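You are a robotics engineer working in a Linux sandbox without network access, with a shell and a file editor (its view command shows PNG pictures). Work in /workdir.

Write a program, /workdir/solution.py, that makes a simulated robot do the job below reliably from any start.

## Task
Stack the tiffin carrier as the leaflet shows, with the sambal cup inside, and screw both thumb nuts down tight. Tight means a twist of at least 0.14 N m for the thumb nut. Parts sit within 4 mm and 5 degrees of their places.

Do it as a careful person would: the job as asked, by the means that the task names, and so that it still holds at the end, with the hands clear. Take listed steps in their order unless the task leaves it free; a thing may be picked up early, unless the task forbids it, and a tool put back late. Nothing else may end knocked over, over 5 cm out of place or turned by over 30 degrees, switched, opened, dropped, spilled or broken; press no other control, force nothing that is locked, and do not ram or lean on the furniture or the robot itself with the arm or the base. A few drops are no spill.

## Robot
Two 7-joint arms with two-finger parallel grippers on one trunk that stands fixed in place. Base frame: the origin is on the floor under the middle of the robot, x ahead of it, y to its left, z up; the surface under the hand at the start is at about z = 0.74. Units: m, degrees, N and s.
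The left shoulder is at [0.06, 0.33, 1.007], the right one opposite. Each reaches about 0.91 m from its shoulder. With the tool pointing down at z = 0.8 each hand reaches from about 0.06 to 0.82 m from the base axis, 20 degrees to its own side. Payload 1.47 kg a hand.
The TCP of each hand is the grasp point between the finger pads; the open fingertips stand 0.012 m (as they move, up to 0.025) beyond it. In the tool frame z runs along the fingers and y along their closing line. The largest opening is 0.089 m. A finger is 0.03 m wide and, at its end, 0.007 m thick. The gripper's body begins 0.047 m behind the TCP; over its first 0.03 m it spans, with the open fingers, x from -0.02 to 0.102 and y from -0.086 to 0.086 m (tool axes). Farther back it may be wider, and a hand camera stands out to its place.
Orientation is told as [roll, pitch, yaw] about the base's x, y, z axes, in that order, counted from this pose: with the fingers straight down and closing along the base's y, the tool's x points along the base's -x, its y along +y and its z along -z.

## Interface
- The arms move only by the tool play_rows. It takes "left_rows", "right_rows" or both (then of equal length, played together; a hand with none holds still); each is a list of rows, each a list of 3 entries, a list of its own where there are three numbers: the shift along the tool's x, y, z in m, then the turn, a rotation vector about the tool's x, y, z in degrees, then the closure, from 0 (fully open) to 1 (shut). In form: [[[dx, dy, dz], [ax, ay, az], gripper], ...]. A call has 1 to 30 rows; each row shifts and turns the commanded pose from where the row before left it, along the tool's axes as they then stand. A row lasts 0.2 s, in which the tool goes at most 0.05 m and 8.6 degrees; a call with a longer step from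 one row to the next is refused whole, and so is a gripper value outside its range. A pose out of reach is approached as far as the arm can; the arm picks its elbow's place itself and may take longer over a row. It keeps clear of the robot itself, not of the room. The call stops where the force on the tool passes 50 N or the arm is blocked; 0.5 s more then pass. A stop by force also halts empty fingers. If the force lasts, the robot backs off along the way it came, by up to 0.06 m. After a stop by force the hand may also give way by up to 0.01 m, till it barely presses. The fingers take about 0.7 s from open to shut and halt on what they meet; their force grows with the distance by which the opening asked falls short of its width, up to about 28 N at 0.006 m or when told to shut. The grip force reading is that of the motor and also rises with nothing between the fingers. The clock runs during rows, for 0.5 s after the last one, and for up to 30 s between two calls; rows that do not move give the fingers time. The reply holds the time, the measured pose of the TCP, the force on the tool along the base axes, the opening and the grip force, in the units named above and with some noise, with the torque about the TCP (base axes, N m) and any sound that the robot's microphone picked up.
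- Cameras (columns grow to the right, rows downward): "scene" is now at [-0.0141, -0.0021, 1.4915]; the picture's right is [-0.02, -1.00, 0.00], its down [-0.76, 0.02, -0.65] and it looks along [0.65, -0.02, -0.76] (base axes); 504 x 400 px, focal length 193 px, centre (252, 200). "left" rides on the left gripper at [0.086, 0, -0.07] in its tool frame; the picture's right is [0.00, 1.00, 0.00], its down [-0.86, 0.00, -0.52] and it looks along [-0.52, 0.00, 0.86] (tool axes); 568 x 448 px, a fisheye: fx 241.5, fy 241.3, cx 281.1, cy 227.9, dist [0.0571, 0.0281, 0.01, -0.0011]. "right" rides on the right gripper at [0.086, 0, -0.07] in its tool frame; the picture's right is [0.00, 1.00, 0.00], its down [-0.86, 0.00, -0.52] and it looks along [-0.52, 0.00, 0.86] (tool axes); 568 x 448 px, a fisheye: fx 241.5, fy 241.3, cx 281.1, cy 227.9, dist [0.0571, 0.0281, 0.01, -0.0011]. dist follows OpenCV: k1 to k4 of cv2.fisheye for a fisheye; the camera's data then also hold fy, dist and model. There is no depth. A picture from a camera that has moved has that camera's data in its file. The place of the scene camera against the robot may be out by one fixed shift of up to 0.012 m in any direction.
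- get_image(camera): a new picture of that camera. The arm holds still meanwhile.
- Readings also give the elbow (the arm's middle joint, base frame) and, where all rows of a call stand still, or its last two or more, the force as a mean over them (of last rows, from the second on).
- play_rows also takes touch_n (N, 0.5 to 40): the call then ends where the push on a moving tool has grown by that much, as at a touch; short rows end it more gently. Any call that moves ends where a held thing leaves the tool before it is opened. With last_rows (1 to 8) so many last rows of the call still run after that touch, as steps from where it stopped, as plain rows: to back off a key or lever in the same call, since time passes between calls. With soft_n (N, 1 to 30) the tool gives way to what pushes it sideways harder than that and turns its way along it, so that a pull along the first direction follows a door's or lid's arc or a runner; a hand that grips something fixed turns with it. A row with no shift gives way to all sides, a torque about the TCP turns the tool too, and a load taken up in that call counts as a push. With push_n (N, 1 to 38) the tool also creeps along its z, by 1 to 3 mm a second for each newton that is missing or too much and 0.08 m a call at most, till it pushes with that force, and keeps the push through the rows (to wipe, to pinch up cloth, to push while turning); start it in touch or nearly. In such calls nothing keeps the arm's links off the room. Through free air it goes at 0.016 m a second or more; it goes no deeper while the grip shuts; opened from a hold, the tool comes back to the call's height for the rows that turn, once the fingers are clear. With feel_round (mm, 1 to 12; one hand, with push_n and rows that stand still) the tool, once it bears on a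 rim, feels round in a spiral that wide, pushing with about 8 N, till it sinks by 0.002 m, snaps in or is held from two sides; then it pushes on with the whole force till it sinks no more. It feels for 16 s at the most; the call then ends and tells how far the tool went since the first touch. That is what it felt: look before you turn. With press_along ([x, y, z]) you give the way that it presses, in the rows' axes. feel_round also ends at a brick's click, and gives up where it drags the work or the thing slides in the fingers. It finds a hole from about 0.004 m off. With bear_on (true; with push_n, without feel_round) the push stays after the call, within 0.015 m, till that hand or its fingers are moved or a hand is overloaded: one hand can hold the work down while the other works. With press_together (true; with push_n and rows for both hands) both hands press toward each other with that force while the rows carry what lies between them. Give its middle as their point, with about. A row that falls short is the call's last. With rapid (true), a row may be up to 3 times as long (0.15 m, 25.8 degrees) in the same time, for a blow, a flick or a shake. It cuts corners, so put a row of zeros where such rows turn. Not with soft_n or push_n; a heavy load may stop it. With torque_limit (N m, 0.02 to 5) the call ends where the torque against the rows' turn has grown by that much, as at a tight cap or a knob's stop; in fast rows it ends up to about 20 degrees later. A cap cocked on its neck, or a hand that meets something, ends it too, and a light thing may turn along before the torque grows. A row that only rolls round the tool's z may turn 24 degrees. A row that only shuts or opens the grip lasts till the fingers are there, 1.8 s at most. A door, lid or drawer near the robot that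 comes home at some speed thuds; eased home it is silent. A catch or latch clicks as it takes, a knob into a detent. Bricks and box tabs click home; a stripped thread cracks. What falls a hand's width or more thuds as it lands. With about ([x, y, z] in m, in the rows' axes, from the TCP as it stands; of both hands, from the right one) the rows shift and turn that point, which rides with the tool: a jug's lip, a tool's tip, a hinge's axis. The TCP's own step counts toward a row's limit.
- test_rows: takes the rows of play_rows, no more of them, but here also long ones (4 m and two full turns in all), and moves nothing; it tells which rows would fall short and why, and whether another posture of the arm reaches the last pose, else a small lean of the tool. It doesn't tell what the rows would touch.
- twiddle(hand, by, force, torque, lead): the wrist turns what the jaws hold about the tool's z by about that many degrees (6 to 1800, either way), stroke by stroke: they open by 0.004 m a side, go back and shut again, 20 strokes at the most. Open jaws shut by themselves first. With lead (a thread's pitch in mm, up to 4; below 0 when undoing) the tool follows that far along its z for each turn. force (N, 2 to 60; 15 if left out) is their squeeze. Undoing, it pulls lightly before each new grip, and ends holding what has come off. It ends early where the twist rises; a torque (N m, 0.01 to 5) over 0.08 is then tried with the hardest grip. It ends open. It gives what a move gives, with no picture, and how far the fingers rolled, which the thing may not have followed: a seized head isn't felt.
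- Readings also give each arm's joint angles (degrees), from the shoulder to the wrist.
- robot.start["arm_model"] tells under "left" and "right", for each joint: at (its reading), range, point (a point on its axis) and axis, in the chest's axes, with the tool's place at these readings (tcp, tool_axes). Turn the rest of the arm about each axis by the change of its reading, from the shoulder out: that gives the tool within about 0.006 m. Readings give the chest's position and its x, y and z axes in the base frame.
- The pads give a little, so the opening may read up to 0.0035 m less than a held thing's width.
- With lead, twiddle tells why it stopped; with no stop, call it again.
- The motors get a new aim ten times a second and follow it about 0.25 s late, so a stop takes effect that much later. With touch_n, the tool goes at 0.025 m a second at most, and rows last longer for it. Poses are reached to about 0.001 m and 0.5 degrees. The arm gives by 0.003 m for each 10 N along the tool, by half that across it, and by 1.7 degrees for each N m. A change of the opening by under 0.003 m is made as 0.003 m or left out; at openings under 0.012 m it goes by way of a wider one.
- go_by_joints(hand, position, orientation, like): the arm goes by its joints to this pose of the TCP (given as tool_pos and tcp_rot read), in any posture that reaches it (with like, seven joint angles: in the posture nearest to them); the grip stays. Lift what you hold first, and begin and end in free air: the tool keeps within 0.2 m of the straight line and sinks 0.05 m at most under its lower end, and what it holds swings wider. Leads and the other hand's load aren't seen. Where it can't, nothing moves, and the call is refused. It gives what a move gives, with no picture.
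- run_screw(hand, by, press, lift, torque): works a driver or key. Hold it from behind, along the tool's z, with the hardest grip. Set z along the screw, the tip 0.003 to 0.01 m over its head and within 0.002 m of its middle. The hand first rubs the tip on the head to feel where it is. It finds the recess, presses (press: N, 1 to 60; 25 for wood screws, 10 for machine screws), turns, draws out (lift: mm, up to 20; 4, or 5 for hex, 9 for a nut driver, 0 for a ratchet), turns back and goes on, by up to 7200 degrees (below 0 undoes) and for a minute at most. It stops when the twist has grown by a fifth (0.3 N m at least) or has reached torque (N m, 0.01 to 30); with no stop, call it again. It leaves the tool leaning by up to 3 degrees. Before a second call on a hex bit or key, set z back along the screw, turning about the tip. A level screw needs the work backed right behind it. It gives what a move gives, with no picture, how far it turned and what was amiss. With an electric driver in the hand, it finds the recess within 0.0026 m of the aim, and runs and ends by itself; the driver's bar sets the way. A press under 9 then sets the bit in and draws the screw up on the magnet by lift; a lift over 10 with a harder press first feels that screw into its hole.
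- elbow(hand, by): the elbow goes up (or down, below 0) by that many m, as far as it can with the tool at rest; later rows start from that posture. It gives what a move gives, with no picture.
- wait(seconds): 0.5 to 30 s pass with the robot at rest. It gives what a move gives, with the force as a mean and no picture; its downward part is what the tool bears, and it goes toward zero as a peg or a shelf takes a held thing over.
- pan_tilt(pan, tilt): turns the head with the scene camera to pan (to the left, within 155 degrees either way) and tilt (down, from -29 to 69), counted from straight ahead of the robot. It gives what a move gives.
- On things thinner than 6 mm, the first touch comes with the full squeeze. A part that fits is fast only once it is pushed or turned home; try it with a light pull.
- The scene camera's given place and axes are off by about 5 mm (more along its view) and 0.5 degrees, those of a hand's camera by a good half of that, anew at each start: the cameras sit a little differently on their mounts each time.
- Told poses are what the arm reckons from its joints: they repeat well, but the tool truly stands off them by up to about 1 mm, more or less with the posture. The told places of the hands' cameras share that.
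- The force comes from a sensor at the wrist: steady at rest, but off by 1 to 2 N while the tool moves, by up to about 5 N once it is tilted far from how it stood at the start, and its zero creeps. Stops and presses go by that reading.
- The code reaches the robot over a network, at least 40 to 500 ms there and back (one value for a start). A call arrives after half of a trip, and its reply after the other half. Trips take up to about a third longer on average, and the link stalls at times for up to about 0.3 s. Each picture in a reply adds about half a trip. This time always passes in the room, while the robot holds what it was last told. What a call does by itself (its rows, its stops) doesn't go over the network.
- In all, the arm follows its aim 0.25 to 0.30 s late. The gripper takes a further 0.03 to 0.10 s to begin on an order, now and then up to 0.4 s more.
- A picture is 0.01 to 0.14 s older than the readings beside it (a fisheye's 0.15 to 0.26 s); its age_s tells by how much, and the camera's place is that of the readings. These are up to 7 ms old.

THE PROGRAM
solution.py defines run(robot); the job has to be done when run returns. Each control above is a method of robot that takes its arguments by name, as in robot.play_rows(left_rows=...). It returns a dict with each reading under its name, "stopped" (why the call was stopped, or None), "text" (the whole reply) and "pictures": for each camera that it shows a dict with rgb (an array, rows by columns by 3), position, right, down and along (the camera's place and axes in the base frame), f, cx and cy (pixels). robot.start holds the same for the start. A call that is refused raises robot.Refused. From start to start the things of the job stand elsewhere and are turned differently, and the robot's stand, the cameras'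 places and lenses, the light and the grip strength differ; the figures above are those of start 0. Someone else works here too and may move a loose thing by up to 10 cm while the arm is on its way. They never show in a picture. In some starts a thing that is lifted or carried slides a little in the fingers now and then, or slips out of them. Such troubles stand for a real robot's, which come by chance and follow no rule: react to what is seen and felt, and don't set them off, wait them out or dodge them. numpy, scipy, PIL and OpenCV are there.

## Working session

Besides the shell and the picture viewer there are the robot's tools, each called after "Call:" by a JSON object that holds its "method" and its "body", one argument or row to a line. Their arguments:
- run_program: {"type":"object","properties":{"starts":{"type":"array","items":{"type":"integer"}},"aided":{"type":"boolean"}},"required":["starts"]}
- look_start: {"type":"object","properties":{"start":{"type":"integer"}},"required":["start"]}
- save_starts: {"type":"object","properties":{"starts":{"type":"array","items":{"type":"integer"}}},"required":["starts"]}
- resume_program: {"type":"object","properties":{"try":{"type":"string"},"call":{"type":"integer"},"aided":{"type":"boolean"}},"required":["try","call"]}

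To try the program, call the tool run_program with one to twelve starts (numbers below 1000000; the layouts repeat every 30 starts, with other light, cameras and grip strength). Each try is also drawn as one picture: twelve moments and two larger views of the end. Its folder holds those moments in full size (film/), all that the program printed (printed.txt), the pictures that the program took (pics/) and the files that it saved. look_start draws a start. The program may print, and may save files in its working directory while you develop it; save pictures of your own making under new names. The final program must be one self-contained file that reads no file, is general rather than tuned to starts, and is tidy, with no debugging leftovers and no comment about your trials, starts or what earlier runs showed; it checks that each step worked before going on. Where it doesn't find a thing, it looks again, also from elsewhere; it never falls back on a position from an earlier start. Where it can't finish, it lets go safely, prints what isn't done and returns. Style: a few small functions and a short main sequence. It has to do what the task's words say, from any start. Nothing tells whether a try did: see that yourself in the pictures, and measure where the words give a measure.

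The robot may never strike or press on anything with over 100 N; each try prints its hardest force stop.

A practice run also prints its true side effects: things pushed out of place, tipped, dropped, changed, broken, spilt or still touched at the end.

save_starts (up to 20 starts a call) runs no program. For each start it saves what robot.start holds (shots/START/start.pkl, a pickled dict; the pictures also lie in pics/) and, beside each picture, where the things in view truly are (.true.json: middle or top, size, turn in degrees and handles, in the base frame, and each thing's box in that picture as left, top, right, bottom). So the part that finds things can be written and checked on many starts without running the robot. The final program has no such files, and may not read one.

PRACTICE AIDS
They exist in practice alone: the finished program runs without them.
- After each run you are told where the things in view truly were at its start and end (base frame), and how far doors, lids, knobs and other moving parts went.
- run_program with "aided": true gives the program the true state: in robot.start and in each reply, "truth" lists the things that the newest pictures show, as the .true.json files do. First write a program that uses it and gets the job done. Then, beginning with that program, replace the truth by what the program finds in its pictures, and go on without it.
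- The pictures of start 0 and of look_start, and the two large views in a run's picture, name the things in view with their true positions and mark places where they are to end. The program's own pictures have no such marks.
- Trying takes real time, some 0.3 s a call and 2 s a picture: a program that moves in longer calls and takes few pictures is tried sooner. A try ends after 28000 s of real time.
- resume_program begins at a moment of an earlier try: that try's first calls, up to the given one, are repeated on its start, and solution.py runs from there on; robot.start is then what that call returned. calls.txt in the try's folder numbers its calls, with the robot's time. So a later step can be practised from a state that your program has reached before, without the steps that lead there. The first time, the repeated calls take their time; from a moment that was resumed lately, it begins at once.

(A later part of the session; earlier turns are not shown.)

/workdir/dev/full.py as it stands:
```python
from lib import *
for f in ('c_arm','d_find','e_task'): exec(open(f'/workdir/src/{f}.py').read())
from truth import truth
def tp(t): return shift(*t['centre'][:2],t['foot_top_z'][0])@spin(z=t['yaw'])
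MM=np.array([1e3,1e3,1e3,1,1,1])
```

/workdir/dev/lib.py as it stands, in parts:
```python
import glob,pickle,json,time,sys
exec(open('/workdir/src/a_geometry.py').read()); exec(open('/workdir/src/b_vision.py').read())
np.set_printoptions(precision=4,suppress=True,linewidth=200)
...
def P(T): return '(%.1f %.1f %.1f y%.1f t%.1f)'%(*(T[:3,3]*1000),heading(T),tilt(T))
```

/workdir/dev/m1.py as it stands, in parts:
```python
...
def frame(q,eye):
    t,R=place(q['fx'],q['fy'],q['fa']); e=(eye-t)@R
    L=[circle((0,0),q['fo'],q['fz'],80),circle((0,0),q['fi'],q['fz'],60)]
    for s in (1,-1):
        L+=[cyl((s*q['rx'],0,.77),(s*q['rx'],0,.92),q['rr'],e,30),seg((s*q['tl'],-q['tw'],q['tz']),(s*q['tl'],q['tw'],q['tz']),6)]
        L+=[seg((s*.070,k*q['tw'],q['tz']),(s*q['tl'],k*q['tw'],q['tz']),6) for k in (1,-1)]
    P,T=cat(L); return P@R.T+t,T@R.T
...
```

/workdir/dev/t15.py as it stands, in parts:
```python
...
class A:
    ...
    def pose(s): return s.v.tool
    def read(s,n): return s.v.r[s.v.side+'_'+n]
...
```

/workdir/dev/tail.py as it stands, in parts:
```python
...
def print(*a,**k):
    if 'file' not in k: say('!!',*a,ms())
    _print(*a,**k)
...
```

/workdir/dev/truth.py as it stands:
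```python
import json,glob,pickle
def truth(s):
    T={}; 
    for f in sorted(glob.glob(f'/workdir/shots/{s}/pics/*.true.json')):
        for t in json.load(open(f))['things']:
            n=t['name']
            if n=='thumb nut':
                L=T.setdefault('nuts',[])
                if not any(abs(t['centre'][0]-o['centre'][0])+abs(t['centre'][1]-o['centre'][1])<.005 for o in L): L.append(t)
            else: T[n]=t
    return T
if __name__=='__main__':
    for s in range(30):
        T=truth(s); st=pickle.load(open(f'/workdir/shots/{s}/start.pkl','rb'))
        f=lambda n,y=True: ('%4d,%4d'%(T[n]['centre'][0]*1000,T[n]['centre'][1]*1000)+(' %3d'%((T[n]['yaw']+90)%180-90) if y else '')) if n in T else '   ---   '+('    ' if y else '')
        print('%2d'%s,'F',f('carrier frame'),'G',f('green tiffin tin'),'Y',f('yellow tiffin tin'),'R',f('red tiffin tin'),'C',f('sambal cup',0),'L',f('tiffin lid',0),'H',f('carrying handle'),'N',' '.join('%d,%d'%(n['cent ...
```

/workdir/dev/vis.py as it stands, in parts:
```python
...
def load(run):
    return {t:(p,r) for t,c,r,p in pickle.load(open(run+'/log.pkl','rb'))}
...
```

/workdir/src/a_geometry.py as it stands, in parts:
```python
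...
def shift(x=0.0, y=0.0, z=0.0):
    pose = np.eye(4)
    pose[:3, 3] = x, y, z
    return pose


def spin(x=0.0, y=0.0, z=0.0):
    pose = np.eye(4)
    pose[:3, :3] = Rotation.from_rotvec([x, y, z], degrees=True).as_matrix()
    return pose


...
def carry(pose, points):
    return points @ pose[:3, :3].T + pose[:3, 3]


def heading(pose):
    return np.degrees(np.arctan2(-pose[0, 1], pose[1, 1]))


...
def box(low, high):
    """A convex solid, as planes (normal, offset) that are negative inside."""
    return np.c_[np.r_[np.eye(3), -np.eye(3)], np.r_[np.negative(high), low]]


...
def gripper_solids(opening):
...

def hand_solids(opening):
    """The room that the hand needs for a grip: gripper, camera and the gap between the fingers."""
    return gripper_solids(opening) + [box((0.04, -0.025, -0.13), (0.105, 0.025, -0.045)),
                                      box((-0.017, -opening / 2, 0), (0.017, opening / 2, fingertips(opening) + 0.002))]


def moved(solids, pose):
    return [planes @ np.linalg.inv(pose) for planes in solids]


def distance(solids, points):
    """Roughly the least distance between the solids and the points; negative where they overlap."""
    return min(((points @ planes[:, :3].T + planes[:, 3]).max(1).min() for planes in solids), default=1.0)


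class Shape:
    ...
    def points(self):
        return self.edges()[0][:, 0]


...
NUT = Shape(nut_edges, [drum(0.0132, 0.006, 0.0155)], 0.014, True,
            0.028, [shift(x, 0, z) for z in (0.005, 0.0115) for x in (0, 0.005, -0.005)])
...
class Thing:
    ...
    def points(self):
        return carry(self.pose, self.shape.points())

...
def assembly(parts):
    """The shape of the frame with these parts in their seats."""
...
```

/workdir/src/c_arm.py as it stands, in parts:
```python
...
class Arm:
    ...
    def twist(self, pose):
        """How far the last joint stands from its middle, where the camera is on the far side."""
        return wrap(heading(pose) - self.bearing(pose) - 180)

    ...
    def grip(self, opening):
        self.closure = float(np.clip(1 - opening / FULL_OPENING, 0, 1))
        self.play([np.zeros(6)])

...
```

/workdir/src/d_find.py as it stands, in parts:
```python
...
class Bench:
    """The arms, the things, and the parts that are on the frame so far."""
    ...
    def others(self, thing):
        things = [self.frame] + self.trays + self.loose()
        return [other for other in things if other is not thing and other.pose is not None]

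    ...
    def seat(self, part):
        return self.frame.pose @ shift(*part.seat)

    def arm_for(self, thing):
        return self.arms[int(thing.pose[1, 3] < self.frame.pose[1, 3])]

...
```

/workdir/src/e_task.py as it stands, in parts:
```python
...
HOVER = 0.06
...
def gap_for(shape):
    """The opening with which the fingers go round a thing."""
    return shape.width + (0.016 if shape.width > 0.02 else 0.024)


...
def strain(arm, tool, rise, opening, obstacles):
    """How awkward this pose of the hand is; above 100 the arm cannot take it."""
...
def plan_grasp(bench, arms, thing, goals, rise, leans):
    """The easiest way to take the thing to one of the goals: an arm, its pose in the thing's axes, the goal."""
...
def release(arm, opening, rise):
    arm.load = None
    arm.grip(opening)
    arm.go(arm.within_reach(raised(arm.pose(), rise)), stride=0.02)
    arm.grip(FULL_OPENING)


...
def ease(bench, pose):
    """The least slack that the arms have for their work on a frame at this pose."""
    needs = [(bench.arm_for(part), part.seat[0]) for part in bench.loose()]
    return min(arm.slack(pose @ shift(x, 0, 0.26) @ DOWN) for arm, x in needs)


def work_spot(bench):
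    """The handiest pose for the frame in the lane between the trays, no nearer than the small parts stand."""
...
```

```bash
cd /workdir && cat src/e_task.py; cat dev/t16.py; cat dev/mk.sh dev/harness.py dev/tail.py
```

```text
# ---------------------------------------------------------------- handling

HOVER = 0.06
TRIES = 5
TIGHT = 0.25
PITCH = 0.001
STROKE = 120
NUT_DOWN = 0.198


def gap_for(shape):
    """The opening with which the fingers go round a thing."""
    return shape.width + (0.016 if shape.width > 0.02 else 0.024)


def grasp_at(shape, hold, lean=0):
    """The tool's pose in the thing's axes."""
    return hold @ DOWN @ spin(y=lean) @ shift(z=-fingertips(shape.width))


def holds_it(arm, shape):
    return -0.003 < arm.read("opening") - shape.width < 0.0015


def strain(arm, tool, rise, opening, obstacles):
    """How awkward this pose of the hand is; above 100 the arm cannot take it."""
    slack, twist = min(arm.slack(tool), arm.slack(raised(tool, rise))), abs(arm.twist(tool))
    if slack < 0.005 or twist > 155:
        return 1000
    near = obstacles[np.linalg.norm(obstacles - tool[:3, 3], axis=1) < 0.2]
    room = distance(hand_solids(opening), carry(np.linalg.inv(tool), near)) if len(near) else 1
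    return 1000 * max(0, 0.015 - room) + 200 * max(0, 0.02 - slack) + twist / 100


def plan_grasp(bench, arms, thing, goals, rise, leans):
    """The easiest way to take the thing to one of the goals: an arm, its pose in the thing's axes, the goal."""
    shape, starts, best = thing.shape, [], (100, None)
    obstacles = np.concatenate([other.points() for other in bench.others(thing)])
    for arm, turn, hold, lean in itertools.product(arms, shape.turns, shape.holds, leans):
        grasp = grasp_at(shape, turn @ hold, lean)
        cost = lean / 2 + 400 * shape.is_round * np.linalg.norm(hold - shape.holds[0])
        starts.append((cost + strain(arm, thing.pose @ grasp, HOVER, gap_for(shape), obstacles), arm, grasp))
    for (cost, arm, grasp), goal in itertools.product(sorted(starts, key=lambda entry: entry[0]), goals):
        if cost < best[0]:
            cost += strain(arm, goal @ grasp, rise, gap_for(shape), obstacles)
            best = min(best, (cost, (arm, grasp, goal)), key=lambda entry: entry[0])
    if best[1] is None:
        raise Failed(f"the {thing.name} is out of reach")
    return best[1]


def look_again(bench, arm, thing):
    view = arm.look()
    recognise(bench, thing, view)
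    if thing is not bench.frame:
        stand_on_ground(bench, thing, view)


def take(bench, arms, thing, *wishes):
    """Looks at the thing from above and from close by, and grips it; returns the plan of the grasp."""
    arm, grasp, _ = plan_grasp(bench, arms, thing, *wishes)
    bench.make_way(arm)
    arm.travel(raised(thing.pose @ grasp, CRUISE - (thing.pose @ grasp)[2, 3]))
    look_again(bench, arm, thing)
    _, grasp, goal = plan_grasp(bench, [arm], thing, *wishes)
    arm.travel(raised(thing.pose @ grasp, HOVER))
    look_again(bench, arm, thing)
    arm.grip(gap_for(thing.shape))
    arm.settle(raised(thing.pose @ grasp, 0.04))
    if arm.feel_down(thing.pose @ grasp):
        raise Failed(f"the fingers do not go round the {thing.name}")
    arm.grip(0)
    if not holds_it(arm, thing.shape):
        raise Failed(f"the fingers do not close on the {thing.name}")
    arm.load = arm.pose()
    return arm, grasp, goal


def measure_in_hand(arm, part, held):
    """The part's pose in the tool's axes, from a new picture: it may have slid in the fingers."""
    view, shape, tool = arm.look(), part.shape, arm.pose()
    spread = [0.004, 0.004, 0.004, 1, 1, 0] if shape.is_round else [0.004, 0.002, 0.004, 2, 6, 3]
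    slides = [tool @ shift(x, 0, z) @ held for x in (0, -0.005, 0.005) for z in (0, 0.006)]
    score, pose = best_fit(shape, slides, [view], spread)
    if shape is TIN:
        score, pose = best_fit(shape, [pose @ spin(z=yaw) for yaw in range(-15, 16, 3)], [view], spread, ROUGH)
    if not holds_it(arm, shape) or score < FAINT or abs(step_between(tool @ held, pose)[3:5]).max() > 12:
        raise Failed(f"the {part.name} does not sit right in the fingers")
    return np.linalg.inv(tool) @ pose


def release(arm, opening, rise):
    arm.load = None
    arm.grip(opening)
    arm.go(arm.within_reach(raised(arm.pose(), rise)), stride=0.02)
    arm.grip(FULL_OPENING)


def let_go(arm):
    """Sets down whatever the hand holds where it was taken, and lifts the hand clear."""
    if arm.load is not None and arm.read("opening") > 0.003:
        if apart(arm.pose(), arm.load) > 0.01:
            arm.travel(raised(arm.load, HOVER))
        arm.feel_down(raised(arm.load, -0.01))
    if arm.closure > 0:
        release(arm, min(FULL_OPENING, max(0.03, arm.read("opening") + 0.012)), HOVER)


def lower(arm, part, held, seat, feeling):
    """Lowers the held part by touch and tells whether it reached its seat; if not, lifts it out again."""
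    def too_high():
        return (arm.pose() @ held)[2, 3] - seat[2, 3]

    goal, rise = seat @ np.linalg.inv(held), part.entry - part.seat[2]
    arm.settle(raised(goal, rise))
    arm.feel_down(raised(goal, -0.006))
    if feeling and too_high() > 0.0035 and holds_it(arm, part.shape):
        arm.play([np.zeros(6)] * 5, push_n=6, feel_round=4, press_along=(-arm.pose()[2, :3]).tolist())
        if too_high() > 0.002:
            arm.feel_down(raised(arm.pose(), -too_high() - 0.006))
    if too_high() < 0.0035:
        return True
    arm.move(raised(arm.pose(), rise + 0.008 - too_high()))
    return False


def put_on(bench, arm, part):
    """Carries the part from the table to its seat."""
    if arm is not bench.measured_by:
        inspect(bench, arm, bench.stacked)
    rise, seats = part.entry - part.seat[2], [bench.seat(part) @ turn for turn in part.shape.turns]
    _, _, seat = take(bench, [arm], part, seats, rise, (0, 8, 16))
    gripped = np.linalg.inv(arm.pose()) @ part.pose
    arm.move(raised(arm.pose(), 0.03))
    arm.travel(raised(seat, rise + 0.01) @ np.linalg.inv(measure_in_hand(arm, part, gripped)))
    for feeling in [False, False] if part.shape is TIN else [part.shape is NUT, True, True]:
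        if lower(arm, part, measure_in_hand(arm, part, gripped), seat, feeling):
            return release(arm, gap_for(part.shape) - 0.004, max(rise, 0.04))
    raise Failed(f"the {part.name} does not go into its place")


def tried(bench, step, *arguments):
    """Runs a step and tells whether it worked; if not, the hands let go safely."""
    try:
        step(bench, *arguments)
        return True
    except Failed as trouble:
        print(f"Trouble: {trouble}")
        for arm in bench.arms:
            let_go(arm)
        return False


def stack(bench, part):
    for _ in range(TRIES):
        arm = bench.arm_for(part)
        tried(bench, put_on, arm, part)
        if tried(bench, check_seated, arm, part):
            return
        search(bench, [bench.frame] * (bench.measured_by is None) + bench.loose())
    raise Failed(f"the {part.name} is not on the carrier")


def turn_nut(bench, arm, nut):
    """Turns the nut down its thread until the wrist feels the twist of a tight nut."""
    grasp = shift(*nut.pose[:2, 3] - bench.seat(nut)[:2, 3]) @ bench.seat(nut) @ grasp_at(NUT, NUT.holds[0])
    across = min((spin_about(grasp, yaw) for yaw in (0, 180)), key=lambda pose: abs(arm.twist(pose)))
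    start, turns = spin_about(across, -STROKE / 2), 0
    arm.travel(raised(start, 0.04))
    arm.grip(NUT.width + 0.013)
    arm.settle(raised(start, 0.04))
    if arm.feel_down(start):
        raise Failed(f"the fingers do not go round the {nut.name}")
    while turns < 10:
        arm.reading = arm.robot.twiddle(hand=arm.side, by=6 * STROKE, lead=1000 * PITCH, torque=TIGHT, force=15)
        turns += max(arm.reading["fingers rolled"] / 360, 1)
        if arm.reading["stopped"]:
            break
        arm.settle(shift(*arm.pose()[:2, 3] - start[:2, 3], max(-PITCH * turns, NUT_DOWN - nut.seat[2])) @ start)
    if "torque asked for" not in (arm.reading["stopped"] or ""):
        raise Failed(f"the {nut.name} does not get tight")
    release(arm, NUT.width + 0.013, 0.04)


def screw_down(bench, nut):
    arm = max(bench.arms, key=lambda arm: arm.slack(nut.pose @ DOWN) + 0.05 * (arm is bench.measured_by))
    if arm is not bench.measured_by:
        check_seated(bench, arm, nut)
    for _ in range(3):
        tight = tried(bench, turn_nut, arm, nut)
        nut.seat[2] = NUT_DOWN
        if tried(bench, check_seated, arm, nut) and tight:
            return
    raise Failed(f"the {nut.name} is not screwed down")


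def ease(bench, pose):
    """The least slack that the arms have for their work on a frame at this pose."""
    needs = [(bench.arm_for(part), part.seat[0]) for part in bench.loose()]
    return min(arm.slack(pose @ shift(x, 0, 0.26) @ DOWN) for arm, x in needs)


def work_spot(bench):
    """The handiest pose for the frame in the lane between the trays, no nearer than the small parts stand."""
    here = bench.frame.pose
    large = np.array([part.pose[1, 3] for part in bench.parts if part.shape in (TIN, LID)])
    lane = (large[large > here[1, 3]].min() + large[large < here[1, 3]].max()) / 2
    front = np.median([part.pose[0, 3] for part in bench.loose() if part.shape not in (TIN, LID)])
    obstacles = np.concatenate([part.points() for part in bench.loose()])[:, :2]
    spots = [shift(x, y, here[2, 3]) @ spin(z=yaw)
             for x in np.arange(front, max(front, here[0, 3]) + 0.005, 0.01)
             for y in lane + np.linspace(-0.04, 0.04, 9) for yaw in heading(here) + np.arange(-90, 91, 10)
             if abs(y - lane) + FRAME.radius * abs(np.sin(np.radians(yaw))) < 0.114
             and np.hypot(*(obstacles - [x, y]).T).min() > FRAME.radius + 0.015]
    return max([here] + spots, key=lambda spot: min(ease(bench, spot), 0.03) - 0.02 * apart(spot, here)
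               - 2e-5 * abs(step_between(here, spot)[5]))


def draw_near(bench):
    """Lifts the frame by a rod and sets it where both hands can work above it."""
    frame = bench.frame
    arm, grasp, goal = take(bench, bench.arms, frame, [work_spot(bench)], HOVER, range(0, 41, 8))
    start, way = frame.pose, step_between(frame.pose, goal) * [1, 1, 0, 0, 0, 1]
    for share in np.linspace(0, 1, 5):
        frame.pose = start @ nudge(way * share)
        arm.load = frame.pose @ grasp
        arm.move(raised(arm.load, 0.012))
    let_go(arm)


def prepare(bench):
    search(bench, [bench.frame] + bench.loose())
    if ease(bench, bench.frame.pose) < 0.015:
        draw_near(bench)
    for arm in bench.arms:
        calibrate(bench, arm)
    if ease(bench, bench.frame.pose) < 0.006:
        raise Failed("the frame stands too far away")


def run(robot):
    bench = Bench(robot)
    try:
        if not any(tried(bench, prepare) for _ in range(3)):
            raise Failed("the parts are not ready to be stacked")
        for part in bench.parts:
            stack(bench, part)
        for nut in bench.nuts:
            stack(bench, nut)
            screw_down(bench, nut)
        print("The carrier is stacked and both thumb nuts are tight.")
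    except Failed as trouble:
        print(f"Not done: {trouble}")
    tried(bench, Bench.make_way, None)
from full import *
N={'green tin':'green tiffin tin','yellow tin':'yellow tiffin tin','red tin':'red tiffin tin','sambal cup':'sambal cup','lid':'tiffin lid','handle':'carrying handle'}
for s in range(30):
    T=truth(s); st=pickle.load(open(f'../shots/{s}/start.pkl','rb'))
    class R: start=st
    b=Bench(R); b.frame.pose=tp(T['carrier frame'])
    for p in b.parts: p.pose=tp(T[N[p.name]])
    c=T['sambal cup']; tray=tp(c)@spin(z=90)@shift(0,0,0); 
    tray=shift(*c['centre'][:2],.74)@spin(z=c['yaw']+180)@shift(.085)@spin(z=90); b.trays[0].pose=tray
    for p,t in zip(b.nuts,T['nuts']): p.pose=shift(*t['centre'][:2],t['foot_top_z'][0])@spin(z=heading(tray))
    o=f'{s:2d}'; t0=time.time()
    if ease(b,b.frame.pose)<.015:
        arm,g,goal=plan_grasp(b,b.arms,b.frame,[work_spot(b)],HOVER,range(0,41,8)); o+=f' F{arm.side[0]}{tilt(g):.0f}'; b.frame.pose=goal
    o+=' e%.0f'%(ease(b,b.frame.pose)*1e3)
    for p in b.parts+b.nuts:
        arm=b.arm_for(p)
        try:
            _,g,goal=plan_grasp(b,[arm],p,[b.seat(p)@t for t in p.shape.turns],p.entry-p.seat[2],(0,8,16))
            if p.shape is NUT:
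                ob=np.concatenate([x.points() for x in b.others(p)]); q=step_between(tray,p.pose)
                o+=' | nut(%.0f,%.0f) y%.0f off%.0f z%.0f l%.0f room%.0f'%(150-abs(q[0])*1e3,135-abs(q[1])*1e3,wrap(heading(g),180),np.hypot(*g[:2,3])*1e3,(g[2,3]-.0247)*1e3,tilt(g),1e3*distance(hand_solids(.044),carry(np.linalg.inv(p.pose@g),ob)))
            elif tilt(g)>1: o+=f' {p.name[:3]}{tilt(g):.0f}'
        except Failed as e: o+=' '+str(e)
        b.stacked.append(p); b.frame.shape=assembly(b.stacked)
    print(o,'%.1fs'%(time.time()-t0))
#!/bin/bash
cd /workdir; cat "$@" > solution.py; python3 -c "import ast;ast.parse(open('solution.py').read())"; wc -l solution.py

# ================= dev harness
import pickle
np.set_printoptions(precision=4,suppress=True,linewidth=200)
LOG=[]; TAG=['']; NCALL=[0]
class Spy:
    def __init__(s,r): s._r=r; s.start=r.start; s.Refused=r.Refused; s.truth=r.start.get('truth'); s.f=open('trace.txt','w')
    def __getattr__(s,n):
        def call(**k):
            NCALL[0]+=1
            try: r=getattr(s._r,n)(**k)
            except Exception as e:
                s.f.write(f'{NCALL[0]} {n} REFUSED {e}\n'); s.f.flush(); raise
            if r.get('truth'): s.truth=r['truth']
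            h='left' if 'left_rows' in k or k.get('hand')=='left' else 'right' if 'right_rows' in k or k.get('hand')=='right' else getattr(s,'h','left')
            s.h=h
            o={a:b for a,b in k.items() if not a.endswith('_rows')}
            if h+'_tool_pos' in r:
                s.f.write(f"{NCALL[0]} {n} {h[0]} n={len(k.get(h+'_rows',[]))} {o} t={r['time']} p={r[h+'_tool_pos']} r={r[h+'_tcp_rot']} F={r[h+'_wrist_force']} T={r[h+'_wrist_torque']} o={r[h+'_opening']} g={r[h+'_gripper_force']} J={r[h+'_joint angles']} e={r[h+'_elbow']} {r['stopped'] or ''}\n")
                extra=[l for l in r['text'].split('\n') if not l.startswith(('left_','right_','time','chest','head'))]
                if extra: s.f.write('      | '+' | '.join(extra)[:600]+'\n')
            else: s.f.write(f'{NCALL[0]} {n} {o}\n')
            s.f.flush(); return r
        return call
_look=Arm.look
def _spy_look(self,tag=None):
    v=_look(self); n=len(LOG); tag=tag or f'{n}{TAG[0]}'; LOG.append(tag); v.tag=tag
    with open('log.pkl','ab') as f: pickle.dump((tag,self.side,{k:x for k,x in self.reading.items() if k not in('pictures','arm_model')},v.picture,self.mount.copy(),self.robot.truth,NCALL[0]),f)
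    return v
Arm.look=_spy_look
def P(T): return '(%.1f %.1f %.1f y%.1f t%.1f)'%(*(T[:3,3]*1000),heading(T),tilt(T))
def show(a,tag=''): print('#%d'%NCALL[0],tag,P(a.pose()),'F',a.read('wrist_force'),'T',a.read('wrist_torque'),'o',a.read('opening'),a.reading['stopped'] or '')
def true_pose(robot,name,near=None):
    L=[t for t in robot.truth or [] if t['name'].startswith(name)]
    if not L: return None
    t=min(L,key=lambda t:np.hypot(*(np.array(t['centre'][:2])-near[:2,3]))) if near is not None else L[0]
    return shift(*t['centre'][:2],t['foot_top_z'][0])@spin(z=t['yaw'])
NAMES={'frame':'carrier frame','green tin':'green','yellow tin':'yellow','red tin':'red','sambal cup':'sambal','lid':'tiffin lid','handle':'carrying','first thumb nut':'thumb','second thumb nut':'thumb','tray':('beige','cream')}
DEV=open('dev.txt','w'); SPY=[None]
def say(*a): _print('#%d'%NCALL[0],*a,file=DEV,flush=True)
def err(th,pose=None):
    pose=th.pose if pose is None else pose
    T=true_pose(SPY[0],NAMES[th.name],pose) if pose is not None else None
    if T is None: return ''
    return 'err(%.1f %.1f %.1f y%.1f)'%(*((pose-T)[:3,3]*1000),0 if th.shape.is_round else wrap(heading(pose)-heading(T),180))
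def wrapfn(name,after,before=None):
    f=globals()[name]
    def g(*a,**k):
        if before: before(*a)
        r=f(*a,**k); after(r,*a); return r
    g.__name__=name; globals()[name]=g
LASTM=[]
def ms(): m=list(LASTM); LASTM.clear(); return m[-4:]
def settag(t): TAG[0]=t
MM=[1e3,1e3,1e3,1,1,1]
wrapfn('best_fit',lambda r,*a: LASTM.append(round(float(r[0]),2)))
wrapfn('look_again',lambda r,b,a,th: say(' see',th.name,LOG[-1],P(th.pose),err(th),ms()))
wrapfn('calibrate',lambda r,b,a: say('cal',a.side,(a.mount*MM).round(2),P(b.frame.pose),err(b.frame),ms()),lambda *a:settag('cal'))
wrapfn('inspect',lambda r,b,a,*x: say(' inspect',LOG[-1],a.side,P(b.frame.pose),err(b.frame),ms()),lambda *a:settag('insp'))
wrapfn('search',lambda r,b,*a: [say(' found',th.name,P(th.pose),err(th)) for th in b.others(None)]+ms(),lambda *a:settag('search'))
wrapfn('wall_hue',lambda r,b,t,v: say(' hue %.0f'%r,P(t.pose)))
wrapfn('take',lambda r,b,a,th,*x: say(' took',th.name,r[0].side,P(r[1]),r[0].read('opening')),lambda *a:settag('take'))
wrapfn('measure_in_hand',lambda r,a,p,h: say(' inhand',LOG[-1],(step_between(h,r)*MM).round(1),err(p,a.pose()@r),ms()),lambda *a:settag('hand'))
wrapfn('lower',lambda r,a,p,h,s,f: say(' lower',r,(step_between(s,a.pose()@h)*MM).round(1),a.read('wrist_force')))
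wrapfn('check_seated',lambda r,b,a,p: say('seated',p.name,(step_between(b.seat(p),p.pose)*MM).round(1),ms(),'t',a.reading['time']))
_print=print
def print(*a,**k):
    if 'file' not in k: say('!!',*a,ms())
    _print(*a,**k)
_run=run
def run(robot):
    SPY[0]=Spy(robot)
    try: _run(SPY[0])
    except Exception:
        import traceback; say(traceback.format_exc()); raise
```

```bash
cd /workdir && python3 - <<'E'
import re
p='src/a_geometry.py'; s=open(p).read()
old=s[s.index('def hand_solids'):s.index('def moved')]
new='''def hand_solids(opening, width):
    """The room that the gripper and its camera need to close from this opening on a thing."""
    return gripper_solids(opening) + gripper_solids(width) + [box((0.04, -0.025, -0.13), (0.105, 0.025, -0.045))]


'''
s=s.replace(old,new); open(p,'w').write(s)
p='src/e_task.py'; s=open(p).read()
s=s.replace("def strain(arm, tool, rise, opening, obstacles):","def strain(arm, tool, rise, hand, obstacles):")
s=s.replace("room = distance(hand_solids(opening), carry","room = distance(hand, carry")
s=s.replace("""    shape, starts, best = thing.shape, [], (100, None)
    obstacles =""","""    shape, starts, best = thing.shape, [], (100, None)
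    hand = hand_solids(gap_for(shape), shape.width)
    obstacles =""")
s=s.replace("HOVER, gap_for(shape), obstacles)","HOVER, hand, obstacles)").replace("rise, gap_for(shape), obstacles)","rise, hand, obstacles)")
open(p,'w').write(s)
p='dev/t16.py'; s=open(p).read()
s=s.replace("hand_solids(.044)","hand_solids(.044,.028)"); open(p,'w').write(s)
E
cd dev && python3 t16.py
```

```text
 0 Fl0 e32 | nut(65,39) y-90 off0 z5 l0 room18 | nut(65,40) y-90 off0 z5 l0 room19 1.6s
 1 Fl0 e31 | nut(65,40) y-90 off0 z5 l0 room18 | nut(65,40) y-90 off0 z5 l0 room19 1.6s
 2 Fl0 e31 | nut(65,39) y-90 off0 z5 l0 room19 | nut(32,36) y0 off0 z12 l0 room2 1.6s
 3 Fl0 e31 | nut(65,40) y-90 off0 z5 l0 room18 | nut(65,40) y-30 off0 z12 l0 room2 1.9s
 4 Fr0 e31 | nut(65,40) y-90 off0 z5 l0 room19 | nut(65,39) y-90 off0 z5 l0 room11 1.9s
 5 Fl0 e32 | nut(65,40) y-90 off0 z5 l0 room18 | nut(17,47) y0 off5 z12 l0 room2 1.8s
 6 Fr0 e9 | nut(-17,10) y0 off5 z5 l0 room5 | nut(65,40) y-30 off0 z12 l0 room2 2.8s
 7 Fl0 e31 | nut(-20,20) y0 off5 z12 l0 room8 | nut(65,40) y-90 off0 z5 l0 room19 1.5s
 8 Fl0 e22 lid8 | nut(-18,69) y0 off2 z11 l8 room6 | nut(65,40) y-90 off0 z5 l0 room19 1.4s
 9 Fr0 e32 | nut(65,39) y-90 off0 z5 l0 room18 | nut(52,27) y-90 off5 z12 l0 room8 1.6s
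10 Fr0 e31 | nut(65,41) y-90 off0 z5 l0 room19 | nut(65,40) y60 off5 z12 l0 room7 1.6s
11 Fl16 e30 | nut(-18,94) y0 off5 z12 l0 room6 | nut(65,41) y-90 off0 z5 l0 room8 1.8s
12 Fr0 e31 | nut(-19,-3) y30 off5 z12 l0 room13 | nut(17,21) y0 off0 z12 l0 room0 1.6s
13 Fl0 e31 | nut(65,40) y-90 off0 z5 l0 room19 | nut(64,40) y60 off0 z5 l0 room2 2.0s
14 Fr0 e29 | nut(65,40) y-90 off0 z5 l0 room18 | nut(65,40) y-30 off0 z12 l0 room2 2.8s
15 Fl0 e33 | nut(-33,84) y0 off0 z5 l0 room16 | nut(65,40) y60 off0 z5 l0 room4 2.0s
16 Fr0 e30 | nut(65,39) y-90 off0 z5 l0 room19 | nut(34,47) y0 off0 z5 l0 room6 1.4s
17 Fl0 e33 | nut(66,40) y-90 off0 z5 l0 room19 | nut(19,17) y60 off0 z12 l0 room0 1.8s
18 Fr0 e35 | nut(65,40) y-90 off0 z5 l0 room19 | nut(65,40) y-90 off0 z5 l0 room19 1.4s
19 e23 | nut(65,39) y-90 off0 z5 l0 room18 | nut(65,40) y-90 off0 z5 l0 room19 1.0s
20 Fr0 e31 | nut(65,40) y-90 off0 z5 l0 room18 | nut(65,39) y-90 off0 z5 l0 room18 1.4s
21 Fl16 e14 | nut(64,40) y-90 off0 z5 l0 room18 | nut(17,23) y0 off0 z12 l0 room0 1.7s
22 Fr0 e32 | nut(65,40) y-90 off0 z5 l0 room18 | nut(65,41) y-90 off0 z5 l0 room5 1.8s
23 Fr0 e30 | nut(65,40) y-90 off0 z5 l0 room19 | nut(66,39) y-30 off0 z12 l0 room2 2.2s
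24 Fl0 e33 | nut(-19,84) y0 off5 z12 l0 room7 | nut(23,38) y0 off0 z12 l0 room2 1.7s
25 Fr0 e34 | nut(65,41) y-90 off0 z5 l0 room19 | nut(29,25) y-30 off0 z12 l0 room0 1.6s
26 Fl0 e32 | nut(65,41) y-90 off0 z5 l0 room19 | nut(28,37) y0 off0 z12 l0 room2 1.7s
27 Fl0 e31 | nut(-25,114) y0 off5 z12 l0 room13 | nut(29,43) y0 off0 z5 l0 room2 2.2s
28 Fl0 e36 | nut(-18,71) y0 off5 z12 l0 room6 | nut(18,53) y0 off5 z12 l0 room3 1.5s
29 Fr0 e31 | nut(65,40) y-90 off0 z5 l0 room19 | nut(44,38) y-30 off0 z12 l0 room2 2.0s
```

```bash
cd /workdir/dev && cat > t17.py <<'E'
from full import *
import sys
N={'green tin':'green tiffin tin','yellow tin':'yellow tiffin tin','red tin':'red tiffin tin','sambal cup':'sambal cup','lid':'tiffin lid','handle':'carrying handle'}
for s in map(int,sys.argv[1:]):
    T=truth(s); st=pickle.load(open(f'../shots/{s}/start.pkl','rb'))
    class R: start=st
    b=Bench(R); b.frame.pose=tp(T['carrier frame'])
    for p in b.parts: p.pose=tp(T[N[p.name]])
    c=T['sambal cup']
    tray=shift(*c['centre'][:2],.74)@spin(z=c['yaw']+180)@shift(.085)@spin(z=90); b.trays[0].pose=tray
    for p,t in zip(b.nuts,T['nuts']): p.pose=shift(*t['centre'][:2],t['foot_top_z'][0])@spin(z=heading(tray))
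    if ease(b,b.frame.pose)<.015:
        arm,g,goal=plan_grasp(b,b.arms,b.frame,[work_spot(b)],HOVER,range(0,41,8)); b.frame.pose=goal
    print(s,'frame',P(b.frame.pose),'tray',P(tray), [P(n.pose) for n in b.nuts], 'cup', P(b.parts[3].pose), 'handle', P(b.parts[5].pose))
    for p in b.parts+b.nuts:
        arm=b.arm_for(p)
        if p.shape is NUT:
            _,g,goal=plan_grasp(b,[arm],p,[b.seat(p)@t for t in p.shape.turns],p.entry-p.seat[2],(0,8,16))
            H=hand_solids(.044,.028)
            print('  ',p.name,arm.side,P(g),'twist %.0f'%arm.twist(p.pose@g),[(o.name,[round(1e3*distance([h],carry(np.linalg.inv(p.pose@g),o.points()))) for h in H]) for o in b.others(p) if distance(H,carry(np.linalg.inv(p.pose@g),o.points()))<.015])
        b.stacked.append(p); b.frame.shape=assembly(b.stacked)
E
python3 t17.py 3 6 10 13 14 23 2 29
```

```text
3 frame (588.5 -24.5 740.0 y53.0 t0.0) tray (678.0 219.5 740.0 y91.0 t0.0) ['(582.0 303.0 744.0 y91.0 t0.0)', '(584.0 133.0 744.0 y91.0 t0.0)'] cup (593.0 218.0 744.0 y-179.0 t0.0) handle (602.0 -320.0 744.0 y-94.0 t0.0)
   first thumb nut left (-0.0 -0.0 29.7 y90.0 t0.0) twist 4 []
   second thumb nut left (0.0 -0.0 36.2 y150.0 t0.0) twist 82 [('frame', [7, 42, 33, 30, 65, 63, 58, 7, 50, 39, 30, 62, 60, 56, 84]), ('tray', [67, 22, 40, 56, 2, 40, 56, 67, 24, 38, 54, 3, 38, 54, 72])]
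6 frame (585.0 -75.0 740.0 y-129.0 t0.0) tray (680.0 170.0 740.0 y90.0 t0.0) ['(555.0 337.0 740.0 y90.0 t0.0)', '(585.0 85.0 744.0 y90.0 t0.0)'] cup (595.0 170.0 744.0 y180.0 t0.0) handle (585.0 -380.0 744.0 y-90.0 t0.0)
   first thumb nut left (5.0 0.0 29.7 y-0.0 t0.0) twist -91 [('tray', [57, 16, 29, 45, 5, 29, 45, 57, 11, 28, 44, 5, 28, 44, 62])]
   second thumb nut left (0.0 -0.0 36.2 y150.0 t0.0) twist 85 [('frame', [7, 44, 36, 33, 67, 65, 59, 7, 51, 41, 33, 65, 62, 57, 87]), ('tray', [67, 22, 40, 56, 2, 40, 56, 67, 24, 38, 54, 3, 38, 54, 72])]
10 frame (567.5 59.0 740.0 y180.0 t0.0) tray (615.9 308.0 740.0 y92.0 t0.0) ['(519.0 390.0 744.0 y92.0 t0.0)', '(524.0 220.0 744.0 y92.0 t0.0)'] cup (531.0 305.0 744.0 y-178.0 t0.0) handle (549.0 -219.0 744.0 y-95.0 t0.0)
   first thumb nut left (-0.0 -0.0 29.7 y90.0 t0.0) twist -5 []
   second thumb nut left (-2.5 -4.3 36.2 y60.0 t0.0) twist -15 [('frame', [8, 42, 38, 29, 80, 77, 64, 8, 46, 40, 30, 73, 70, 58, 34]), ('tray', [67, 7, 40, 56, 28, 40, 56, 67, 10, 38, 54, 25, 38, 54, 72])]
13 frame (588.0 4.0 740.0 y-106.0 t0.0) tray (676.9 264.4 740.0 y93.0 t0.0) ['(578.0 344.0 744.0 y93.0 t0.0)', '(586.0 174.0 744.0 y93.0 t0.0)'] cup (592.0 260.0 744.0 y-177.0 t0.0) handle (590.0 -268.0 744.0 y-93.0 t0.0)
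   first thumb nut left (-0.0 -0.0 29.7 y90.0 t0.0) twist 1 []
   second thumb nut left (-0.0 -0.0 29.7 y60.0 t0.0) twist -10 [('frame', [2, 34, 35, 21, 82, 79, 62, 2, 35, 35, 25, 74, 71, 58, 34]), ('tray', [61, 3, 33, 49, 25, 33, 49, 61, 6, 32, 48, 22, 32, 48, 66])]
14 frame (590.0 -27.5 740.0 y-127.0 t0.0) tray (680.0 220.0 740.0 y90.0 t0.0) ['(585.0 305.0 744.0 y90.0 t0.0)', '(585.0 135.0 744.0 y90.0 t0.0)'] cup (595.0 220.0 744.0 y180.0 t0.0) handle (609.0 -339.0 744.0 y-88.0 t0.0)
   first thumb nut left (-0.0 -0.0 29.7 y90.0 t0.0) twist 3 []
   second thumb nut left (0.0 -0.0 36.2 y150.0 t0.0) twist 80 [('frame', [7, 46, 37, 32, 68, 66, 60, 7, 54, 43, 32, 66, 64, 57, 87]), ('tray', [67, 22, 40, 56, 2, 40, 56, 67, 24, 38, 54, 3, 38, 54, 72])]
23 frame (566.5 59.0 740.0 y176.0 t0.0) tray (633.8 305.9 740.0 y94.0 t0.0) ['(533.0 384.0 744.0 y94.0 t0.0)', '(544.0 215.0 744.0 y94.0 t0.0)'] cup (549.0 300.0 744.0 y-176.0 t0.0) handle (565.0 -236.0 744.0 y-88.0 t0.0)
   first thumb nut left (-0.0 -0.0 29.7 y90.0 t0.0) twist -3 []
   second thumb nut left (0.0 -0.0 36.2 y150.0 t0.0) twist 77 [('tray', [67, 22, 40, 56, 2, 40, 56, 67, 24, 38, 54, 2, 38, 54, 72])]
2 frame (588.0 42.0 740.0 y-150.0 t0.0) tray (676.9 308.4 740.0 y93.0 t0.0) ['(577.0 388.0 744.0 y93.0 t0.0)', '(584.0 185.0 744.0 y93.0 t0.0)'] cup (592.0 304.0 744.0 y-177.0 t0.0) handle (598.0 -234.0 744.0 y-87.0 t0.0)
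   first thumb nut left (-0.0 -0.0 29.7 y90.0 t0.0) twist -3 []
   second thumb nut left (0.0 -0.0 36.2 y180.0 t0.0) twist 108 [('tray', [67, 12, 40, 56, 2, 40, 56, 67, 12, 38, 54, 3, 38, 54, 72])]
29 frame (535.5 16.5 740.0 y160.0 t0.0) tray (615.0 273.5 740.0 y89.0 t0.0) ['(521.0 360.0 744.0 y89.0 t0.0)', '(516.0 169.0 744.0 y89.0 t0.0)'] cup (530.0 275.0 744.0 y179.0 t0.0) handle (535.0 -280.0 744.0 y-90.0 t0.0)
   first thumb nut left (-0.0 -0.0 29.7 y90.0 t0.0) twist -5 []
   second thumb nut left (0.0 -0.0 36.2 y150.0 t0.0) twist 78 [('tray', [67, 6, 40, 56, 2, 40, 56, 67, 10, 38, 54, 2, 38, 54, 72])]
```

```bash
cd /workdir && python3 - <<'E'
p='src/e_task.py'; s=open(p).read()
s=s.replace("(0.016 if shape.width > 0.02 else 0.024)","(0.013 if shape.width > 0.02 else 0.024)")
s=s.replace("return 1000 * max(0, 0.015 - room) + 200 * max(0, 0.02 - slack) + twist / 100","return 1000 * max(0, 0.015 - room) + 3000 * max(0, -room) + 200 * max(0, 0.02 - slack) + twist / 100")
s=s.replace("cost = lean / 2 + 400 * shape.is_round * np.linalg.norm(hold - shape.holds[0])","cost = lean / 2 + shape.is_round * abs(hold - shape.holds[0])[:3, 3] @ [500, 500, 1500]")
s=s.replace("arm.grip(NUT.width + 0.013)","arm.grip(gap_for(NUT))").replace("release(arm, NUT.width + 0.013, 0.04)","release(arm, gap_for(NUT), 0.04)")
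open(p,'w').write(s)
p='dev/t16.py'; s=open(p).read()
s=s.replace("hand_solids(.044,.028)","hand_solids(.041,.028)"); open(p,'w').write(s)
E
cd dev && python3 t16.py
```

```text
 0 Fl0 e32 | nut(65,39) y-90 off0 z5 l0 room19 | nut(65,40) y-90 off0 z5 l0 room19 1.3s
 1 Fl0 e31 | nut(65,40) y-90 off0 z5 l0 room20 | nut(65,40) y-90 off0 z5 l0 room19 1.5s
 2 Fl0 e31 | nut(65,39) y-90 off0 z5 l0 room19 | nut(32,36) y0 off0 z12 l0 room2 1.5s
 3 Fl0 e31 | nut(65,40) y-90 off0 z5 l0 room20 | nut(65,40) y0 off0 z5 l0 room1 1.4s
 4 Fr0 e31 | nut(65,40) y-90 off0 z5 l0 room20 | nut(65,39) y-90 off0 z5 l0 room11 1.7s
 5 Fl0 e32 | nut(65,40) y-90 off0 z5 l0 room20 | nut(17,47) y0 off5 z5 l0 room1 1.6s
 6 Fr0 e9 | nut(-17,10) y0 off5 z5 l0 room5 | nut(65,40) y0 off0 z5 l0 room2 1.7s
 7 Fl0 e31 | nut(-20,20) y0 off5 z5 l0 room8 | nut(65,40) y-90 off0 z5 l0 room19 1.4s
 8 Fl0 e22 lid8 | nut(-18,69) y0 off2 z5 l8 room5 | nut(65,40) y-90 off0 z5 l0 room19 1.4s
 9 Fr0 e32 | nut(65,39) y-90 off0 z5 l0 room19 | nut(52,27) y-90 off5 z5 l0 room9 1.5s
10 Fr0 e31 | nut(65,41) y-90 off0 z5 l0 room20 | nut(65,40) y60 off0 z5 l0 room5 1.6s
11 Fl16 e30 | nut(-18,94) y0 off5 z5 l0 room6 | nut(65,41) y-90 off0 z5 l0 room8 1.7s
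12 Fr0 e31 | nut(-19,-3) y30 off5 z5 l0 room13 | nut(17,21) y0 off0 z12 l0 room0 1.6s
13 Fl0 e31 | nut(65,40) y-90 off0 z5 l0 room20 | nut(64,40) y60 off0 z5 l0 room2 1.5s
14 Fr0 e29 | nut(65,40) y-90 off0 z5 l0 room20 | nut(65,40) y0 off0 z5 l0 room2 2.0s
15 Fl0 e33 | nut(-33,84) y0 off0 z5 l0 room16 | nut(65,40) y60 off0 z5 l0 room5 1.6s
16 Fr0 e30 | nut(65,39) y-90 off0 z5 l0 room19 | nut(34,47) y0 off0 z5 l0 room8 1.3s
17 Fl0 e33 | nut(66,40) y-90 off0 z5 l0 room20 | nut(19,17) y60 off0 z12 l0 room0 1.5s
18 Fr0 e35 | nut(65,40) y-90 off0 z5 l0 room20 | nut(65,40) y-90 off0 z5 l0 room19 1.3s
19 e23 | nut(65,39) y-90 off0 z5 l0 room19 | nut(65,40) y-90 off0 z5 l0 room19 0.9s
20 Fr0 e31 | nut(65,40) y-90 off0 z5 l0 room20 | nut(65,39) y-90 off0 z5 l0 room18 1.2s
21 Fl16 e14 | nut(64,40) y-90 off0 z5 l0 room19 | nut(17,23) y0 off0 z12 l0 room0 1.6s
22 Fr0 e32 | nut(65,40) y-90 off0 z5 l0 room20 | nut(65,41) y-90 off0 z5 l0 room5 1.6s
23 Fr0 e30 | nut(65,40) y-90 off0 z5 l0 room20 | nut(66,39) y0 off0 z5 l0 room1 1.7s
24 Fl0 e33 | nut(-19,84) y0 off5 z5 l0 room7 | nut(23,38) y0 off0 z5 l0 room-1 1.5s
25 Fr0 e34 | nut(65,41) y-90 off0 z5 l0 room20 | nut(29,25) y-30 off0 z12 l0 room0 1.5s
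26 Fl0 e32 | nut(65,41) y-90 off0 z5 l0 room20 | nut(28,37) y60 off0 z12 l0 room0 1.6s
27 Fl0 e31 | nut(-25,114) y0 off5 z5 l0 room13 | nut(29,43) y0 off0 z5 l0 room4 1.5s
28 Fl0 e36 | nut(-18,71) y0 off5 z5 l0 room6 | nut(18,53) y0 off5 z5 l0 room3 1.3s
29 Fr0 e31 | nut(65,40) y-90 off0 z5 l0 room19 | nut(44,38) y-30 off5 z5 l0 room0 1.7s
```

```bash
cd /workdir && dev/mk.sh src/*.py dev/harness.py dev/tail.py && cat dev/tail.py
```

```text
1084 solution.py
NAMES={'frame':'carrier frame','green tin':'green','yellow tin':'yellow','red tin':'red','sambal cup':'sambal','lid':'tiffin lid','handle':'carrying','first thumb nut':'thumb','second thumb nut':'thumb','tray':('beige','cream')}
DEV=open('dev.txt','w'); SPY=[None]
def say(*a): _print('#%d'%NCALL[0],*a,file=DEV,flush=True)
def err(th,pose=None):
    pose=th.pose if pose is None else pose
    T=true_pose(SPY[0],NAMES[th.name],pose) if pose is not None else None
    if T is None: return ''
    return 'err(%.1f %.1f %.1f y%.1f)'%(*((pose-T)[:3,3]*1000),0 if th.shape.is_round else wrap(heading(pose)-heading(T),180))
def wrapfn(name,after,before=None):
    f=globals()[name]
    def g(*a,**k):
        if before: before(*a)
        r=f(*a,**k); after(r,*a); return r
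    g.__name__=name; globals()[name]=g
LASTM=[]
def ms(): m=list(LASTM); LASTM.clear(); return m[-4:]
def settag(t): TAG[0]=t
MM=[1e3,1e3,1e3,1,1,1]
wrapfn('best_fit',lambda r,*a: LASTM.append(round(float(r[0]),2)))
wrapfn('look_again',lambda r,b,a,th: say(' see',th.name,LOG[-1],P(th.pose),err(th),ms()))
wrapfn('calibrate',lambda r,b,a: say('cal',a.side,(a.mount*MM).round(2),P(b.frame.pose),err(b.frame),ms()),lambda *a:settag('cal'))
wrapfn('inspect',lambda r,b,a,*x: say(' inspect',LOG[-1],a.side,P(b.frame.pose),err(b.frame),ms()),lambda *a:settag('insp'))
wrapfn('search',lambda r,b,*a: [say(' found',th.name,P(th.pose),err(th)) for th in b.others(None)]+ms(),lambda *a:settag('search'))
wrapfn('wall_hue',lambda r,b,t,v: say(' hue %.0f'%r,P(t.pose)))
wrapfn('take',lambda r,b,a,th,*x: say(' took',th.name,r[0].side,P(r[1]),r[0].read('opening')),lambda *a:settag('take'))
wrapfn('measure_in_hand',lambda r,a,p,h: say(' inhand',LOG[-1],(step_between(h,r)*MM).round(1),err(p,a.pose()@r),ms()),lambda *a:settag('hand'))
wrapfn('lower',lambda r,a,p,h,s,f: say(' lower',r,(step_between(s,a.pose()@h)*MM).round(1),a.read('wrist_force')))
wrapfn('check_seated',lambda r,b,a,p: say('seated',p.name,(step_between(b.seat(p),p.pose)*MM).round(1),ms(),'t',a.reading['time']))
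_print=print
def print(*a,**k):
    if 'file' not in k: say('!!',*a,ms())
    _print(*a,**k)
_run=run
def run(robot):
    SPY[0]=Spy(robot)
    try: _run(SPY[0])
    except Exception:
        import traceback; say(traceback.format_exc()); raise
```

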